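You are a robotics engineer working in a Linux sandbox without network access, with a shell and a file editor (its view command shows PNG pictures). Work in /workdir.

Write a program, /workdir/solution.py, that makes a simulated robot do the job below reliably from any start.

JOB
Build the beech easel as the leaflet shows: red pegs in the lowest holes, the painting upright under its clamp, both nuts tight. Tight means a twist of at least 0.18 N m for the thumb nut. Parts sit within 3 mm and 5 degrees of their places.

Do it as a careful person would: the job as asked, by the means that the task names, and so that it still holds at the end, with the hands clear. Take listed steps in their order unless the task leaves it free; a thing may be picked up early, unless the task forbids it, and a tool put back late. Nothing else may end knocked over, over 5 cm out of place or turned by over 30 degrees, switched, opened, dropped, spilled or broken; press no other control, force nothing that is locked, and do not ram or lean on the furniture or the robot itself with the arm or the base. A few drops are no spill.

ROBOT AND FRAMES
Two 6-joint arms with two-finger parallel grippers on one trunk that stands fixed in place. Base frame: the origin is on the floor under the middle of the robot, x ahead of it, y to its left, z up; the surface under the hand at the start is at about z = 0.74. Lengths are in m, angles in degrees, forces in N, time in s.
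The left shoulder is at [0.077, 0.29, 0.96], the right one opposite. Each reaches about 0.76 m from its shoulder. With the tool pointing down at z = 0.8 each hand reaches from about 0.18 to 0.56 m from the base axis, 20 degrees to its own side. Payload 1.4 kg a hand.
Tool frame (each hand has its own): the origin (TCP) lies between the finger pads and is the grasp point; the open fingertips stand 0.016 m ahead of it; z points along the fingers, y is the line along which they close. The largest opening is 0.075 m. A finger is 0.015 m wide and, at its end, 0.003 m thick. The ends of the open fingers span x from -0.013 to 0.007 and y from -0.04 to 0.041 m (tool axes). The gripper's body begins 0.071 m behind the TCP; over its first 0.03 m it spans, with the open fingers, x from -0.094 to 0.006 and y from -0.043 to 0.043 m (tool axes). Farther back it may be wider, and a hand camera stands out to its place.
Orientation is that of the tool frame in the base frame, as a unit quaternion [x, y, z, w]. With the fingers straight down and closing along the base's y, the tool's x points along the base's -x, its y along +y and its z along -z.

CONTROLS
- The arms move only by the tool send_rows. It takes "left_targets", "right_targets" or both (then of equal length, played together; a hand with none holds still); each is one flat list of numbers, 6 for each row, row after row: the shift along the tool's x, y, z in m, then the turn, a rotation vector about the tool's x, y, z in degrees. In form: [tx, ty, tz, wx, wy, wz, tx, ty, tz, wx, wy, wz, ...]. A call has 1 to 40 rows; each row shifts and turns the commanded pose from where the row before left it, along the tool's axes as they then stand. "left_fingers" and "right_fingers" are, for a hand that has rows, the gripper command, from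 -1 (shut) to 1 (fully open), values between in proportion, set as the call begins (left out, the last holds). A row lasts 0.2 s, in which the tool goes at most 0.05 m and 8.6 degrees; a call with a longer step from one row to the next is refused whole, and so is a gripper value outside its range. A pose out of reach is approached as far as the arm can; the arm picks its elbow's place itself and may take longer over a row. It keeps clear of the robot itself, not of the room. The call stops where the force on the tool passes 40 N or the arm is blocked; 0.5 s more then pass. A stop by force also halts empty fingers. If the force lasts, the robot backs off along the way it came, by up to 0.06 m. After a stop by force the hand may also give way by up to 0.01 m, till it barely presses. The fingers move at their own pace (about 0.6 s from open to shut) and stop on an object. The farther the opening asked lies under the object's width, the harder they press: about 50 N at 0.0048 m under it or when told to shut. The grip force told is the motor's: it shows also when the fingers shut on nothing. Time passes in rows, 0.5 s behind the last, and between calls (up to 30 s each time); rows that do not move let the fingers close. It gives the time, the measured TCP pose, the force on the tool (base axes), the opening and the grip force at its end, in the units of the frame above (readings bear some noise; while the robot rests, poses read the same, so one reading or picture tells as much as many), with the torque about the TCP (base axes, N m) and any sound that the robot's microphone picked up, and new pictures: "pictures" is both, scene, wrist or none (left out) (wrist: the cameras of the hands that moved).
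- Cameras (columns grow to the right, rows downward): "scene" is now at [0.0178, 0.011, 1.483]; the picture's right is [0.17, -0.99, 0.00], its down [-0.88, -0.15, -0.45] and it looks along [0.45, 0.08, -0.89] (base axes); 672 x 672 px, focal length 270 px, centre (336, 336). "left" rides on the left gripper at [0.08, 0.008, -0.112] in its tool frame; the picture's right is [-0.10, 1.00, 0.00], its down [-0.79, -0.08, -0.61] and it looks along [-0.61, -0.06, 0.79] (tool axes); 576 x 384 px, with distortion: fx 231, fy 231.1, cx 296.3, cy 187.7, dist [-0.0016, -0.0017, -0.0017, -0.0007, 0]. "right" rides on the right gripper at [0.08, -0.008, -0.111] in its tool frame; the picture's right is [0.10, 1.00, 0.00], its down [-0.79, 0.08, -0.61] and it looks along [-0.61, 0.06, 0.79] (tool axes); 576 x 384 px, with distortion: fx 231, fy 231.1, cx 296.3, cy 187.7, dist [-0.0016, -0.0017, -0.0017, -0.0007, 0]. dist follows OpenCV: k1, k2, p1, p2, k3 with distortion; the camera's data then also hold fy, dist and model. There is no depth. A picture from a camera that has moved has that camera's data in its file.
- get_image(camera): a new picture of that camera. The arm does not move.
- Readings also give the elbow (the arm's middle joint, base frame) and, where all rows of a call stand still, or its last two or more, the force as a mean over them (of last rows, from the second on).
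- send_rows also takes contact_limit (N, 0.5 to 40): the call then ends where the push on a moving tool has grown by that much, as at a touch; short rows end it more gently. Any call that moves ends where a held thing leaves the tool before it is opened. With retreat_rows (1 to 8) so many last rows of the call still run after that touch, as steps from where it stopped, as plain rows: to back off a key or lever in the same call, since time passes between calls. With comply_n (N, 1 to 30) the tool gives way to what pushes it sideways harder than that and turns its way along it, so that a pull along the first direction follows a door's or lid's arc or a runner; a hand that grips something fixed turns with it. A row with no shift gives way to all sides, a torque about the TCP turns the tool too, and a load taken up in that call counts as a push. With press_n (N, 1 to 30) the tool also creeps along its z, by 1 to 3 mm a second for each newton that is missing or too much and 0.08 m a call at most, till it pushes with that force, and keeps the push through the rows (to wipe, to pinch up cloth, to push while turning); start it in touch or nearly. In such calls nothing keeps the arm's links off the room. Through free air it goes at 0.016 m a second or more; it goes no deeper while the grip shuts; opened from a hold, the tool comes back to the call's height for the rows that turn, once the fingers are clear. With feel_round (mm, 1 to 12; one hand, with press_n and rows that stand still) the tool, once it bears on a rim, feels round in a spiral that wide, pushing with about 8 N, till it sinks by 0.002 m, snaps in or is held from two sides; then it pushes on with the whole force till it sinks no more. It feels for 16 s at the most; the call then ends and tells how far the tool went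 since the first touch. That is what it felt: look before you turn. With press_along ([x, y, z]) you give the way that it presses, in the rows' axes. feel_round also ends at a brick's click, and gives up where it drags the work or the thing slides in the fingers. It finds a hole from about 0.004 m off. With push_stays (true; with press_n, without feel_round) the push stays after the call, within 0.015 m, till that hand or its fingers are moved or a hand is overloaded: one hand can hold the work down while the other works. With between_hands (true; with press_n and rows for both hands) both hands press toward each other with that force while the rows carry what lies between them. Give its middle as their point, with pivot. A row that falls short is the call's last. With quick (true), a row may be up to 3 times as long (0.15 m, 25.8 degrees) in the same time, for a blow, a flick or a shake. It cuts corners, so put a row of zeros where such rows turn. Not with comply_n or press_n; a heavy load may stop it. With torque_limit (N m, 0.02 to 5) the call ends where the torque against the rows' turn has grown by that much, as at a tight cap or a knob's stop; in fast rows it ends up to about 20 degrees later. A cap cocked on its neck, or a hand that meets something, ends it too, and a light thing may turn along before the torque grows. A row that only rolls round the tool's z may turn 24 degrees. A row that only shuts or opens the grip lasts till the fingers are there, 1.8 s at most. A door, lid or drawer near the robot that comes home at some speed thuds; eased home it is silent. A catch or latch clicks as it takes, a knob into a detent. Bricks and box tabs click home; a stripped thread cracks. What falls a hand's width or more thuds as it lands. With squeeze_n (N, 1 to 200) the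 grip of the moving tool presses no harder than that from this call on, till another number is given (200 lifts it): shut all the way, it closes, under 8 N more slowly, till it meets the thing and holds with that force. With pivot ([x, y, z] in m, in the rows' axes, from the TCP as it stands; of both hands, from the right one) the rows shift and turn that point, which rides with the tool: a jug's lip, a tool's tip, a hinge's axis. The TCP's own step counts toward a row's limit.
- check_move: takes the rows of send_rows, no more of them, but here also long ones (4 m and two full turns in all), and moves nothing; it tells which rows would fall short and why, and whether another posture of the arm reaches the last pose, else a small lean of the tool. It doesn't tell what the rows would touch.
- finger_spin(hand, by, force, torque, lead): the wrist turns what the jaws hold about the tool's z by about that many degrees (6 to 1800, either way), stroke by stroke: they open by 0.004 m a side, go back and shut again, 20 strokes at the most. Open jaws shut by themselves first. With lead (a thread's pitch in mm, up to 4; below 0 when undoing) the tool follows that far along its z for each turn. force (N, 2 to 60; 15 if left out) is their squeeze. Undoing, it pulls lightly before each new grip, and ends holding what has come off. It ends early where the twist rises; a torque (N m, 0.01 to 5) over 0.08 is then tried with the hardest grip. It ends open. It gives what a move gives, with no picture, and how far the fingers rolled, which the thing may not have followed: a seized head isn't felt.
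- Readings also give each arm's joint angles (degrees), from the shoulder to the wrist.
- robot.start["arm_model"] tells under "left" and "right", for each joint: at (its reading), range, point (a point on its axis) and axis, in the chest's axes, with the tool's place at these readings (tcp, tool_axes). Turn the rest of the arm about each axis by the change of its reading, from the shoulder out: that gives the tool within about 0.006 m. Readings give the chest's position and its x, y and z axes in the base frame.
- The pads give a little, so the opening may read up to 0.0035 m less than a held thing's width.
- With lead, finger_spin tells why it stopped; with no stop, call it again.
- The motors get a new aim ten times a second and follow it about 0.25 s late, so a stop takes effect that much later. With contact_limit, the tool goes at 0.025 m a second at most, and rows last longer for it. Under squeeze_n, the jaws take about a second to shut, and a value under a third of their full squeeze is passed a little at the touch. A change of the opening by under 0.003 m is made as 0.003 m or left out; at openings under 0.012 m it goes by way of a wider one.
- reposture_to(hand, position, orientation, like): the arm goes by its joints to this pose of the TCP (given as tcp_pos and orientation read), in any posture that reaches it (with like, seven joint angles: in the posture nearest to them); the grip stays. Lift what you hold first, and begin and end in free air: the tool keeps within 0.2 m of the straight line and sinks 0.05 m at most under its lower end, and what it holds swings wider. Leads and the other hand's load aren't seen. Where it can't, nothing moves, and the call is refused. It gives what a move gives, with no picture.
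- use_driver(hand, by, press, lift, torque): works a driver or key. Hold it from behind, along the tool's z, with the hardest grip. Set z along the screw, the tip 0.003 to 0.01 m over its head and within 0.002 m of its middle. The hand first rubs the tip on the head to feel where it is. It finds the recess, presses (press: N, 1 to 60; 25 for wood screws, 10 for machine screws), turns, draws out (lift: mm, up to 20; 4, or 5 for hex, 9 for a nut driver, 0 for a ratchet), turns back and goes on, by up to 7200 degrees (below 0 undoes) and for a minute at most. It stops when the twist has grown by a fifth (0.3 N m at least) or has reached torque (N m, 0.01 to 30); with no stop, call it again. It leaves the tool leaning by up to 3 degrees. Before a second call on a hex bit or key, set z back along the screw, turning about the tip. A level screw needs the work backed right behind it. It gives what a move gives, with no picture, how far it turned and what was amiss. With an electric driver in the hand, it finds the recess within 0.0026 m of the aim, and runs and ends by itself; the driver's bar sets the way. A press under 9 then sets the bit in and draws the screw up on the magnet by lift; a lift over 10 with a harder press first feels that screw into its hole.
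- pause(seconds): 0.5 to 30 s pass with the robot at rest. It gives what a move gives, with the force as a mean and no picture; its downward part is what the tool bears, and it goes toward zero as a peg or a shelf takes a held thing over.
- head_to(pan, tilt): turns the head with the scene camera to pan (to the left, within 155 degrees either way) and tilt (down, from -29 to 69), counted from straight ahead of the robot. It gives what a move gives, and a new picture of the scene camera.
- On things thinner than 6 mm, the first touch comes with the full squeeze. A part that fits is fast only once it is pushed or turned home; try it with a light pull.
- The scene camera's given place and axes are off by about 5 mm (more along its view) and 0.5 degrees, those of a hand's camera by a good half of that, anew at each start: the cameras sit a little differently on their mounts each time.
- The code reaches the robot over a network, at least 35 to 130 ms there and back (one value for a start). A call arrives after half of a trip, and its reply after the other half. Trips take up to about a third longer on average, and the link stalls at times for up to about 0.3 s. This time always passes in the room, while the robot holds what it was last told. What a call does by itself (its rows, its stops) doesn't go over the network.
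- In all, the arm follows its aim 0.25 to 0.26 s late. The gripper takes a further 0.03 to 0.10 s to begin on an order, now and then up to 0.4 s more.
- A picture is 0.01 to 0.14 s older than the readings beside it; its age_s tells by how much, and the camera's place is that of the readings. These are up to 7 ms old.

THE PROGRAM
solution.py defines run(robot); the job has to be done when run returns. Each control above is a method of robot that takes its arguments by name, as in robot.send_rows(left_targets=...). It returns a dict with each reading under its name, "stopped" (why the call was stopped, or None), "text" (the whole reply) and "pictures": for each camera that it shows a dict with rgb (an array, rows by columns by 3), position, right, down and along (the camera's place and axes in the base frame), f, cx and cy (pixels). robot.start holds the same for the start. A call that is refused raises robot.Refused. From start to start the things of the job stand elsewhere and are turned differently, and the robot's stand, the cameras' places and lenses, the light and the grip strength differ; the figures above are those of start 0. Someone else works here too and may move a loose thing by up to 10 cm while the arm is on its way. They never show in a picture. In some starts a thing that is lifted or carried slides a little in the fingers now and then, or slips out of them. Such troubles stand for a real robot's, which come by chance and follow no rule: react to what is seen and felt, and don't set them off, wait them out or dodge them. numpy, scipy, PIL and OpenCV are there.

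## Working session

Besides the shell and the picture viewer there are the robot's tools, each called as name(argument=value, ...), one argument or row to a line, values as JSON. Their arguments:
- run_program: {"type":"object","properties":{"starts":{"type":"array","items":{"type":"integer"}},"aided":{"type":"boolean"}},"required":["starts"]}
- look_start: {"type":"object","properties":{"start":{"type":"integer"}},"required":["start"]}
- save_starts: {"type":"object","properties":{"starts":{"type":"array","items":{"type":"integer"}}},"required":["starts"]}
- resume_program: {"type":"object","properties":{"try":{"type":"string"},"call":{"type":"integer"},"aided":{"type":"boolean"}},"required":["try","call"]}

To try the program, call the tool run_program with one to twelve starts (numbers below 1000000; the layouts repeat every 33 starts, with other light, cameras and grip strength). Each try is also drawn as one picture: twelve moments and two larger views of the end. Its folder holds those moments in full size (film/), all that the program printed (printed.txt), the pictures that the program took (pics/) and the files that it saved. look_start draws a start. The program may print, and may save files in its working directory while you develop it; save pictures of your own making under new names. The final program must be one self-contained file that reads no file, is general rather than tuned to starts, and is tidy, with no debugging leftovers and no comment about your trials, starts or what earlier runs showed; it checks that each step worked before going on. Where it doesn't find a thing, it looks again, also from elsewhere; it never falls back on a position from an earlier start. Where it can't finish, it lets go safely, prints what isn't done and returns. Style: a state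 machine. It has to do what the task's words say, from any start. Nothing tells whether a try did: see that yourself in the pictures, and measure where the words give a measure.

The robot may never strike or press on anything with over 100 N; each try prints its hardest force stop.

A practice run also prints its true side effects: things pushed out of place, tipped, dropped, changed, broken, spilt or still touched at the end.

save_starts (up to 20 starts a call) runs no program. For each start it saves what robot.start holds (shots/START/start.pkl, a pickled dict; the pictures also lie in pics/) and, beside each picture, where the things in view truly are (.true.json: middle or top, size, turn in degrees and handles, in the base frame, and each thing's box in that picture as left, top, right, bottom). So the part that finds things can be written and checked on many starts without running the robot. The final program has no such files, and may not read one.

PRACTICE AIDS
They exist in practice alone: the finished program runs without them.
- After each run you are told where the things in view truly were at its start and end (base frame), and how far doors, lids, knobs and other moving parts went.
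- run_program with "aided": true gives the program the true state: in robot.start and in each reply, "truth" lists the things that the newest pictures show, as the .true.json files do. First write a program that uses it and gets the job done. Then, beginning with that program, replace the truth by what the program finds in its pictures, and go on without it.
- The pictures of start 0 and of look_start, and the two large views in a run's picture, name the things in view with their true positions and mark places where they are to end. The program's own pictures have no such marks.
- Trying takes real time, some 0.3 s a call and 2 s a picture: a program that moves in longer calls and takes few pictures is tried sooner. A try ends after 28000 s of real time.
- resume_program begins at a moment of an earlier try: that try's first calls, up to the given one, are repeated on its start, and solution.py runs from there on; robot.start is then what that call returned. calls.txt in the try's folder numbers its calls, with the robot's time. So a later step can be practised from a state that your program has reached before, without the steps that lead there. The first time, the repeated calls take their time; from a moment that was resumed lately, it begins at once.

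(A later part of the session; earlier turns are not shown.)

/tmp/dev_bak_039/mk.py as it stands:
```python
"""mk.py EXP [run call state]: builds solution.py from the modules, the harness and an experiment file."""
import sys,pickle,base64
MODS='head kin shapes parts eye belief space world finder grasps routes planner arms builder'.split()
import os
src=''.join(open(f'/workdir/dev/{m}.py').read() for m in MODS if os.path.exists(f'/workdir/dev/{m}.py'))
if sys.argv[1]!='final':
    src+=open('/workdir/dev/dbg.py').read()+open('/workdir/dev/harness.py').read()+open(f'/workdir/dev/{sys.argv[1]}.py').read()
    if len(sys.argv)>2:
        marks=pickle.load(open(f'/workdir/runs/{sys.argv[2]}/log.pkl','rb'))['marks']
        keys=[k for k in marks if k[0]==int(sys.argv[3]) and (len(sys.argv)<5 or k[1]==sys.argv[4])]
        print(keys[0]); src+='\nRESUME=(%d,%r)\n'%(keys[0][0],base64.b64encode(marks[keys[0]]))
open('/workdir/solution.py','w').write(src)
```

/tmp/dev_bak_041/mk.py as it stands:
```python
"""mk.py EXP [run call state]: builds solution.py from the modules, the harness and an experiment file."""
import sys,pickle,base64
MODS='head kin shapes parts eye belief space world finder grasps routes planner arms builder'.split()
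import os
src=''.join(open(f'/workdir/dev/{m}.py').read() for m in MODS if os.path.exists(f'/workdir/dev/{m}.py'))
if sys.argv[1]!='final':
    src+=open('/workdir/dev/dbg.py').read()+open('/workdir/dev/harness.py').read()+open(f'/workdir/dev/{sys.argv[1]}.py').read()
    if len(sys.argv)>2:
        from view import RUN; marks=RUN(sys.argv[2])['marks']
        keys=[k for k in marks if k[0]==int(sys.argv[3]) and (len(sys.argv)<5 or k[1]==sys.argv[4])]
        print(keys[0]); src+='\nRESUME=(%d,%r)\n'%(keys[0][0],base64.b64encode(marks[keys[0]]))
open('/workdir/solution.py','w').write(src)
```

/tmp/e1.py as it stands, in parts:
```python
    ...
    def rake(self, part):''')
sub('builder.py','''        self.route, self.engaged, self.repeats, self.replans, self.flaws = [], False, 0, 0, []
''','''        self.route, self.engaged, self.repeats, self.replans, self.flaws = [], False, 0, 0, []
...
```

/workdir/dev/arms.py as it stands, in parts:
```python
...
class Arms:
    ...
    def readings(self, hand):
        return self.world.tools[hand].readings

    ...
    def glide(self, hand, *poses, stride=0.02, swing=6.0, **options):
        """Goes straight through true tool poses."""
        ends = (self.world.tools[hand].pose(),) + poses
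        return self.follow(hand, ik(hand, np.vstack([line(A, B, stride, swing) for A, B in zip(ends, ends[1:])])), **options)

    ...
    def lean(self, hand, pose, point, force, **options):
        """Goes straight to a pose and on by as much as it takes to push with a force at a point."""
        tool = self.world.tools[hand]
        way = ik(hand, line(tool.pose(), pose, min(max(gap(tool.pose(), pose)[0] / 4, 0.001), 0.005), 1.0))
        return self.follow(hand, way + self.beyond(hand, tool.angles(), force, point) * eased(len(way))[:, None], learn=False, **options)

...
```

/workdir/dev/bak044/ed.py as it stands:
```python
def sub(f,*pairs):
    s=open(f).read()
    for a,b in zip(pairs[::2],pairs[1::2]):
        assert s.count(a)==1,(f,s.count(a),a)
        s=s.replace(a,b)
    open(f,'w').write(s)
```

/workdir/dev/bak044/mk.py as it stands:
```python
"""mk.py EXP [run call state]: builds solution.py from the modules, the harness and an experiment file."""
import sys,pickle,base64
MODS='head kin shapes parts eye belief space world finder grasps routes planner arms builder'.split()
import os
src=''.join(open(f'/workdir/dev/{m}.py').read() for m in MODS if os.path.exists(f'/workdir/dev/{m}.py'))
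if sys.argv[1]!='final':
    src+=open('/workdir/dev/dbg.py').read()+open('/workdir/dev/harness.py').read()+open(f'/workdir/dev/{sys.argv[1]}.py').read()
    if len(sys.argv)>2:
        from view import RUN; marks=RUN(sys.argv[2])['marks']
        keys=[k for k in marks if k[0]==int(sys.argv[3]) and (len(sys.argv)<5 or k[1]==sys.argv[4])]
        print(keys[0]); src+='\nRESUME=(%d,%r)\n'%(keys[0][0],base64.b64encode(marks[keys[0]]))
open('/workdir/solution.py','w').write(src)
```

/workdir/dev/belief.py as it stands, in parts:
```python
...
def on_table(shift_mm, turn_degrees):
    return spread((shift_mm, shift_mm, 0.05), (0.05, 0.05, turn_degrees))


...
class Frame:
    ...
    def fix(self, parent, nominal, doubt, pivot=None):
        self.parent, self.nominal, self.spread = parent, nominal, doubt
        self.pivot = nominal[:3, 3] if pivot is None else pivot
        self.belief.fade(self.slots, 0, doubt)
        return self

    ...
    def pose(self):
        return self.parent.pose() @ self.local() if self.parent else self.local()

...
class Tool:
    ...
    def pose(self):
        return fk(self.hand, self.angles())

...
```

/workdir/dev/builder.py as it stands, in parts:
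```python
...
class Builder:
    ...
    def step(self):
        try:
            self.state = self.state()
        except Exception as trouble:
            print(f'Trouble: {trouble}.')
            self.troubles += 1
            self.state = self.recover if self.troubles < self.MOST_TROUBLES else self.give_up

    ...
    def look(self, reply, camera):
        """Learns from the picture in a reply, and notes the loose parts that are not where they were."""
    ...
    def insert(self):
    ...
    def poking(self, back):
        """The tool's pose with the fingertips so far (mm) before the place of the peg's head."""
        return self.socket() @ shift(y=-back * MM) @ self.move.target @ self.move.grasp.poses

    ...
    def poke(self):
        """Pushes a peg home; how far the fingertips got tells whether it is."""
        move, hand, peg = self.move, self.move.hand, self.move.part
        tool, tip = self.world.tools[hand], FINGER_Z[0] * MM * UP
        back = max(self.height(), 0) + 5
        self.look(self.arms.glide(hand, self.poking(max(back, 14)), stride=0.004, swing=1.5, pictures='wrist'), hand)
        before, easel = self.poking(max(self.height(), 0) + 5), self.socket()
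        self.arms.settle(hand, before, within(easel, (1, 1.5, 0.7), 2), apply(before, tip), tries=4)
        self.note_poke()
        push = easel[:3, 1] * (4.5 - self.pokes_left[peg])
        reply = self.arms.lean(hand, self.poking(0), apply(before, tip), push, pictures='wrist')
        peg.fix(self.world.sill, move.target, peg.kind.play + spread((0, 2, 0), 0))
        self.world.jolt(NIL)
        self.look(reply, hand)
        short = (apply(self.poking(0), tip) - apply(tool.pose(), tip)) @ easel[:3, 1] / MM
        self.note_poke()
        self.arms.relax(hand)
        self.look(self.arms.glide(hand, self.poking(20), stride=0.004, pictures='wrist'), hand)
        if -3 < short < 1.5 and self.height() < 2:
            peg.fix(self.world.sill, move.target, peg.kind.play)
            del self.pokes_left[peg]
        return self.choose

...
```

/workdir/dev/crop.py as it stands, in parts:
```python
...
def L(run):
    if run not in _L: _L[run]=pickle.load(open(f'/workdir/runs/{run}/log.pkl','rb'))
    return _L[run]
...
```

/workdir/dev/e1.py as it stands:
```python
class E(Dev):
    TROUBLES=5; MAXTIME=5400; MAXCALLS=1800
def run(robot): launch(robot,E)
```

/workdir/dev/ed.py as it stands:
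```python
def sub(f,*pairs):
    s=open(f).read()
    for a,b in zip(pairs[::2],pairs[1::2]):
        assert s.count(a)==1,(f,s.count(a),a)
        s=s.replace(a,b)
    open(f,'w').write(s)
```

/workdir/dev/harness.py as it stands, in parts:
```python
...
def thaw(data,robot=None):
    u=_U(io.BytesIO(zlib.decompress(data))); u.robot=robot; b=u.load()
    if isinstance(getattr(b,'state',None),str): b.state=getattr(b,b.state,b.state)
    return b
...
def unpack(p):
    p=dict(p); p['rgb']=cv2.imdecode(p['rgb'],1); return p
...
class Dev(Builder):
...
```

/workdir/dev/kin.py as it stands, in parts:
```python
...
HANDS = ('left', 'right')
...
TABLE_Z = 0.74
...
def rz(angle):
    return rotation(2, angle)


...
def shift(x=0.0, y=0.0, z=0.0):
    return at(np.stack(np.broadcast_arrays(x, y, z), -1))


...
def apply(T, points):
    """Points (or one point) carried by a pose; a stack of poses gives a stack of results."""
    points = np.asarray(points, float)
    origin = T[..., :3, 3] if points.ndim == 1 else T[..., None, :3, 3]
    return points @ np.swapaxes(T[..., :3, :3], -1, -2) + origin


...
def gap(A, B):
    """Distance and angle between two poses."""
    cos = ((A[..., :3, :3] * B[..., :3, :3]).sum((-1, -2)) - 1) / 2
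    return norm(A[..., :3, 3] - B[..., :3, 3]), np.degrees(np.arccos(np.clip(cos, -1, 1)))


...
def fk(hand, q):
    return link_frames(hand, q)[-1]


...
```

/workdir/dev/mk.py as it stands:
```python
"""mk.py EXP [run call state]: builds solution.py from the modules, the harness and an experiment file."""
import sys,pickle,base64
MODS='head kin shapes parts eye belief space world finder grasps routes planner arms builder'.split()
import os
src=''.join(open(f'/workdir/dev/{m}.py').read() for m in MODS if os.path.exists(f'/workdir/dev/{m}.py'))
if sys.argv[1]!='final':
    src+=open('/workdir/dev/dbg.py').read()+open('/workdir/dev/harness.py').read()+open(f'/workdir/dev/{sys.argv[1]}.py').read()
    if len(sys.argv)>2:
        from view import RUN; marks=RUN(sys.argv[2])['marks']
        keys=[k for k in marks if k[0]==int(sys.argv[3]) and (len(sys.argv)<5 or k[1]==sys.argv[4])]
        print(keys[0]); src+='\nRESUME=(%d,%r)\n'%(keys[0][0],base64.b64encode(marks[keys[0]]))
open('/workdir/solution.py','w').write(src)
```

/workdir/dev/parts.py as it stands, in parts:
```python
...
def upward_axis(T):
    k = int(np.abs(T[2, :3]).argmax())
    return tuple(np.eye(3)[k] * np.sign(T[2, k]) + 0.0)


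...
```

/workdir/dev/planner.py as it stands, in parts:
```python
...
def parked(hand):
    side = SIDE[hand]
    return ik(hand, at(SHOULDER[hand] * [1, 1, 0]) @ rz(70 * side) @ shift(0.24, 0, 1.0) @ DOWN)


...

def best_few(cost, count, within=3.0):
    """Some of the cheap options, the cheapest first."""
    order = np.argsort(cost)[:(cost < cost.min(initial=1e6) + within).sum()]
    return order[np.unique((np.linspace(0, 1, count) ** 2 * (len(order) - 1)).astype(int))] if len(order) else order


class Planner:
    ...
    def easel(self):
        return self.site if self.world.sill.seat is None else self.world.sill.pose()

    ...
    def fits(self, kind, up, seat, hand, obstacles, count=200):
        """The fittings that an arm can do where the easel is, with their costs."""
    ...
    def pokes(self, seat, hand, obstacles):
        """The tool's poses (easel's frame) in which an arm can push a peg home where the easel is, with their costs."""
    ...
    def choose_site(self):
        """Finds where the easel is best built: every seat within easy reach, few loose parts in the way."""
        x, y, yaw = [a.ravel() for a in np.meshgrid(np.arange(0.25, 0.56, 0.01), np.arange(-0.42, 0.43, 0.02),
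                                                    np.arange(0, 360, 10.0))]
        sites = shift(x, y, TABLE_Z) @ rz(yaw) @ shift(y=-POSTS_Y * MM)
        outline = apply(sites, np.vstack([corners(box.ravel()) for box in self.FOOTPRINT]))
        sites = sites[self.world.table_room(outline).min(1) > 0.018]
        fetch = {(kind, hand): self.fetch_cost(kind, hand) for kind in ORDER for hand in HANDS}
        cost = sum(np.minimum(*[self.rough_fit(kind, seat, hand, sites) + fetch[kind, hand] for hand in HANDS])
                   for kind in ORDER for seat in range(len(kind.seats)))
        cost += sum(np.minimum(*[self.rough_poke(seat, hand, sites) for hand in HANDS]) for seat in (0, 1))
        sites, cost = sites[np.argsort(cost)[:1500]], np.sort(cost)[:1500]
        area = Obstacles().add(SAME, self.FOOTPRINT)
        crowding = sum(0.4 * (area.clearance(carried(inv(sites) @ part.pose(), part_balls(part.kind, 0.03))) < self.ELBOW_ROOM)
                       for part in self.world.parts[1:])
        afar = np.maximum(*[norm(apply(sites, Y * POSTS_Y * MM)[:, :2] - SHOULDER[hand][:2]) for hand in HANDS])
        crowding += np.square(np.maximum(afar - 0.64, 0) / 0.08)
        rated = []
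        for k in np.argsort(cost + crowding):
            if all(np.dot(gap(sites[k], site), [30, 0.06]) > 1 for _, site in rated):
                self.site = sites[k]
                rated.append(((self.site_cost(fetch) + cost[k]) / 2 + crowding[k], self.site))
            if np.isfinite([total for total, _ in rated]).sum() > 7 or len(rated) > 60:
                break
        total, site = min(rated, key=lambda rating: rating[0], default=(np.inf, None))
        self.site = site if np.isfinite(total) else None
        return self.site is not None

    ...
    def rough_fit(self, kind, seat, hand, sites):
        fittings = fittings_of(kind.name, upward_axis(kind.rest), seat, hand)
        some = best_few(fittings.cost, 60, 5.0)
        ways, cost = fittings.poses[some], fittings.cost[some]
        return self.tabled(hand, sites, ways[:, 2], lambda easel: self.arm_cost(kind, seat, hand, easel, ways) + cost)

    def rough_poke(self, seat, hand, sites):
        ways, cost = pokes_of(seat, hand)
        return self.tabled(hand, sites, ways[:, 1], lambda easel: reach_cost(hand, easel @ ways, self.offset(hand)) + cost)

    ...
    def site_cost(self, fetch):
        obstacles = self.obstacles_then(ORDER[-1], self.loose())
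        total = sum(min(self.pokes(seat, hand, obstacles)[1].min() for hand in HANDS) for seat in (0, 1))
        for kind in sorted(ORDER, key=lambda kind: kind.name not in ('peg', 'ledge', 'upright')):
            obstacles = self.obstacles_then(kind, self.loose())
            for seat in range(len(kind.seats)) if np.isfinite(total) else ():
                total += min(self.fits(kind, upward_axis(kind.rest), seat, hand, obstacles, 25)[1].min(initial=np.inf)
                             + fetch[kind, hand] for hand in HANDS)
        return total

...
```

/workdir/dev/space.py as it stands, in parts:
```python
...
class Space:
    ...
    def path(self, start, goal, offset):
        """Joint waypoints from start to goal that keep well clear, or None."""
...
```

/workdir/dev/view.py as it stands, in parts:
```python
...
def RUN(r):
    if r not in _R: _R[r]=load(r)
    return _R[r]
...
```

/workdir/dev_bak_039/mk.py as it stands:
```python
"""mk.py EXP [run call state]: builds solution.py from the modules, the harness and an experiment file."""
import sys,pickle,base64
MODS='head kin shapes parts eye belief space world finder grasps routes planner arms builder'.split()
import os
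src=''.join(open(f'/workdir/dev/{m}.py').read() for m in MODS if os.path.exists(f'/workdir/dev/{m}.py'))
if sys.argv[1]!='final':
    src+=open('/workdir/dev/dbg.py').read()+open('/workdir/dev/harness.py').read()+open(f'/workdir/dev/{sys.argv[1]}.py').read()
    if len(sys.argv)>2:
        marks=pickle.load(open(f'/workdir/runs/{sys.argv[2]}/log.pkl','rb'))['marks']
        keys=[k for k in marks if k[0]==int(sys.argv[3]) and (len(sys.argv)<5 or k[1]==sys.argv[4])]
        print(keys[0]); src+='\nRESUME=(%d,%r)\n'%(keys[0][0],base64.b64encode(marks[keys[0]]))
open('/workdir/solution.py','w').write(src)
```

```bash
cd /workdir/dev; python3 - <<'EOF'
from ed import sub
sub('planner.py','''def best_few(''','''def risk(cost):
    """One step that is very hard weighs more than several that are somewhat hard."""
    return cost + 0.05 * np.square(cost)


def best_few(''','''        cost = sum(np.minimum(*[self.rough_fit(kind, seat, hand, sites) + fetch[kind, hand] for hand in HANDS])''',
'''        cost = sum(np.minimum(*[risk(self.rough_fit(kind, seat, hand, sites)) + fetch[kind, hand] for hand in HANDS])''',
'''        cost += sum(np.minimum(*[self.rough_poke(seat, hand, sites) for hand in HANDS]) for seat in (0, 1))''',
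'''        cost += sum(np.minimum(*[risk(self.rough_poke(seat, hand, sites)) for hand in HANDS]) for seat in (0, 1))''',
'''min(self.pokes(seat, hand, obstacles)[1].min() for hand''','''min(risk(self.pokes(seat, hand, obstacles)[1].min()) for hand''',
'''min(self.fits(kind, upward_axis(kind.rest), seat, hand, obstacles, 25)[1].min(initial=np.inf)
''','''min(risk(self.fits(kind, upward_axis(kind.rest), seat, hand, obstacles, 25)[1].min(initial=np.inf))
''')
EOF
cat > fake.py <<'EOF'
"""A kinematic stand-in for the robot: only for catching Python errors in new states."""
from view import *
class Fake:
    class Refused(Exception): pass
    def __init__(s,b,r):
        s.b=b; s.n=0; L=RUN(r); s.pic={l[1]:unpack(l[3]) for l in L['looks'][:40]}; s.last=dict([l[3] for l in L['log'] if 'left_wrist_force' in l[3]][-1]); s.last['truth']=None
        for p in s.pic.values(): p['rgb']=p['rgb']*0+128
        s.q={h:b.world.tools[h].readings.copy() for h in HANDS}; s.open=dict(b.world.opening)
    def __getattr__(s,name):
        def f(**kw):
            s.n+=1; r=dict(s.last,stopped=None,text='',pictures=s.pic)
            for h in HANDS:
                if h+'_targets' in kw: s.q[h]=s.b.arms.aim[h]-Arms.SAG
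                if h+'_fingers' in kw:
                    m=s.b.move; s.open[h]=max((kw[h+'_fingers']+1)*0.0375,m.grasp.width if m and m.hand==h else 0)
                T=fk(h,s.q[h]); r[h+'_tcp_pos']=T[:3,3]; r[h+'_orientation']=Rotation.from_matrix(T[:3,:3]).as_quat(); r[h+'_joint angles']=np.insert(s.q[h],2,0); r[h+'_opening']=s.open[h]
            return r
        return f
def drive(b,r,steps):
    b.arms.robot=Fake(b,r); b.__class__=Dev; globals()['KEEP']=False
    import view; Dev.look.__globals__['KEEP']=False
    b.finder.check=lambda *a,**k:None
    for _ in range(steps):
        print('#%d'%b.arms.robot.n,b.state.__name__); b.step()
        if b.state is None: break
EOF
cat > /tmp/t10.py <<'EOF'
import sys; sys.path.insert(0,'/workdir/dev')
from fake import *
r='044_start0'; M=RUN(r)['marks']
k=[k for k in M if k[1]=='check' and thaw(M[k]).move.part.kind.name=='cup'][-1]
b=thaw(M[k]); b.pokes_left={}; w=b.world
for h in HANDS: w.tools[h].readings=b.arms.aim[h]=parked(h)
w.sill.fix(None,shift(0.45,-0.17,TABLE_Z)@rz(-40),on_table(1,1)); b.move.retakes=1; b.move.watched=False
drive(b,r,10)
k=[k for k in M if k[1]=='seat' and thaw(M[k]).move.part.kind.name=='dipper rail'][-1]
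b=thaw(M[k]); b.pokes_left={}; print(gap(b.planner.site,b.world.sill.pose()))
drive(b,r,4); print(gap(b.planner.site,b.world.sill.pose()))
b.state=b.recover; drive(b,r,1)
EOF
python3 t_plan.py 0:2 1:1 > /tmp/o2 2>&1 & python3 /tmp/t10.py 2>&1 | cut -c1-150 | grep -v "look#"; wait; cat /tmp/o2
```

```text
#0 check
#0 choose
#0 tend
#3 poke
   poke #5 tip [-0.3 -4.9  0.4] out -0.0 F [-1.  0. -1.]
   poke #6 tip [0.6 4.8 4.7] out -0.0 F [-1.  0. -1.]
#8 choose
#8 tend
#11 poke
   poke #13 tip [-0.3 -4.9  0.4] out -0.0 F [-1.  0. -1.]
   poke #14 tip [0.7 6.7 6.6] out -0.0 F [-1.  0. -1.]
#16 choose
#16 tend
#19 poke
   poke #21 tip [-0.3 -4.9  0.4] out -0.0 F [-1.  0. -1.]
   poke #22 tip [0.8 8.6 8.4] out -0.0 F [-1.  0. -1.]
(np.float64(0.012541916609949662), np.float64(1.1326054963393))
#0 seat
  eye2#2 sill:0.00 foot:0.00 foot:0.00 dipp:0.00 ledg:0.00 clam:0.00 head:0.00 nut:0.00 
   #2 r0 SEEN h=-2.6  at -1.1 2.4 -3 / 0.4 0.4 0.1  F 1 0 -1
#2 drag
  eye2#5 sill:0.00 foot:0.00 foot:0.00 dipp:0.00 ledg:0.00 clam:0.00 head:0.00 nut:0.00 nut:0.00 
#5 release
#8 check
  eye2#9 sill:0.00 foot:0.00 foot:0.00 dipp:0.00 ledg:0.00 clam:0.00 head:0.00 nut:0.00 nut:0.00 
(np.float64(0.0003469394249419589), np.float64(0.023932439329699424))
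#0 recover
0 site [ 0.45 -0.17] 50.0 35+34s 27 (foR) (leR) (clR) (nuR) (cuR) siR0 foR2 (foL) foR2 diR4 (upL) upR1 (upL) upR1 (peR) peR6 (peL) peL7 leR6 (paL) paR1 clR1 (heL) heR1 nuR4 nuR5 cuR0
1 site [ 0.45 -0.17] 50.0 36+48s 27 (foL) (leR) (clR) (cuR) siR0 foR2 (foL) foR2 (diL) diR3 (upL) upR1 (upL) upR1 (peL) peR6 (peL) peL7 leR6 (paL) paR1 clR1 (heL) heR1 nuR2 nuR5 cuR0
```

```bash
cd /workdir/dev; python3 - <<'EOF'
from ed import sub
sub('builder.py','''        push = easel[:3, 1] * (4.5 - self.pokes_left[peg])
        reply = self.arms.lean(hand, self.poking(0), apply(before, tip), push, pictures='wrist')
''','''        self.arms.glide(hand, self.poking(0), stride=0.0015, learn=False)
        push = easel[:3, 1] * (3.5 - 0.75 * self.pokes_left[peg])
        reply = self.arms.lean(hand, self.poking(0), apply(tool.pose(), tip), push, pictures='wrist')
''')
sub('e1.py','TROUBLES=5; MAXTIME=5400; MAXCALLS=1800','TROUBLES=6; MAXTIME=6600; MAXCALLS=2400')
EOF
python3 /tmp/t10.py 2>&1 | cut -c1-150 | grep -v "look#" | head -12; python3 mk.py e12
```

```text
#0 check
#0 choose
#0 tend
#3 poke
   poke #5 tip [-0.3 -4.9  0.4] out -0.0 F [-1.  0. -1.]
   poke #7 tip [0.6 3.9 3.7] out -0.0 F [-1.  0. -1.]
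#9 choose
#9 tend
#12 poke
   poke #14 tip [-0.3 -4.9  0.4] out -0.0 F [-1.  0. -1.]
   poke #16 tip [0.8 5.3 5.1] out -0.0 F [-1.  0. -1.]
#18 choose
```

run_program(
  starts=[16],
  aided=true,
)

```text
start 16: the program ran to its end; ended at 133 s after 30 calls; force stops 0; side effects: ea ledge is still touched; picture: runs/045_start16/film.png
truly, at the start (base frame, m): easel sill middle [0.429, -0.157, 0.754], turned 89.0 degrees; easel foot middle [0.453, 0.017, 0.754], turned 102.0 degrees; easel foot middle [0.288, -0.007, 0.754], turned 173.0 degrees; dipper rail middle [0.529, -0.132, 0.754], turned 63.0 degrees; dipper cup middle [0.387, -0.347, 0.757], turned -132.0 degrees; easel upright middle [0.401, 0.144, 0.752], turned -92.0 degrees; ledge peg middle [0.229, 0.093, 0.748], turned -79.0 degrees; easel upright middle [0.396, 0.185, 0.752], turned -90.0 degrees; ledge peg middle [0.214, 0.151, 0.748], turned -112.0 degrees; easel ledge middle [0.303, -0.23, 0.751], turned -24.0 degrees; small canvas painting middle [0.331, 0.345, 0.79], turned -35.0 degrees; canvas clamp middle [0.528, -0.371, 0.751], turned 131.0 degrees; head rail middle [0.475, 0.247, 0.746], turned -11.0 degrees; thumb nut middle [0.188, -0.077, 0.749], turned 108.0 degrees; thumb nut middle [0.348, -0.055, 0.749], turned -59.0 degrees; leaflet middle [0.72, -0.043, 0.873], turned -91.0 degrees
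truly, at the end (base frame, m): easel sill middle [0.429, -0.157, 0.754], turned 89.0 degrees; easel foot middle [0.453, 0.017, 0.754], turned 102.0 degrees; easel foot middle [0.288, -0.007, 0.754], turned 173.0 degrees; dipper rail middle [0.372, -0.425, 0.754], turned -20.0 degrees; dipper cup middle [0.387, -0.347, 0.757], turned -132.0 degrees; easel upright middle [0.401, 0.144, 0.752], turned -92.0 degrees; ledge peg middle [0.229, 0.093, 0.748], turned -79.0 degrees; easel upright middle [0.396, 0.185, 0.752], turned -90.0 degrees; ledge peg middle [0.214, 0.151, 0.748], turned -112.0 degrees; easel ledge middle [0.307, -0.229, 0.786], turned -24.0 degrees; small canvas painting middle [0.331, 0.345, 0.79], turned -35.0 degrees; canvas clamp middle [0.528, -0.371, 0.751], turned 131.0 degrees; head rail middle [0.475, 0.247, 0.746], turned -11.0 degrees; thumb nut middle [0.188, -0.077, 0.749], turned 108.0 degrees; thumb nut middle [0.348, -0.055, 0.749], turned -59.0 degrees; leaflet middle [0.72, -0.043, 0.873], turned -91.0 degrees
CAP
WALL 130 cpu 52 {'call': 26, 'pic': 53}
```

```bash
cd /workdir/dev; grep -E "find|Trouble" ../runs/045_start16/out.txt | cut -c1-220; python3 mk.py e1
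```

```text
  find scene sill:0.97 foot:0.98 foot:LOST dipp:0.96 upri:0.95 upri:LOST peg:0.97 peg:LOST ledg:0.98 pain:0.91 clam:0.97 head:0.98 nut:0.97 nut:LOST cup:0.93
  find scene foot:0.97@[0.45 0.02] up[0 0 1] upri:0.94@[0.4  0.14] up[ 0 -1  0] peg:0.94@[0.22 0.15] up[0 0 1] nut:LOST
  find scene nut:LOST
  find left nut:0.86@[0.42 0.16] up[0 0 1]
  find scene nut:LOST
  find scene nut:LOST
  find left nut:LOST
  find left nut:0.87@[ 0.19 -0.07] up[0 0 1]
```

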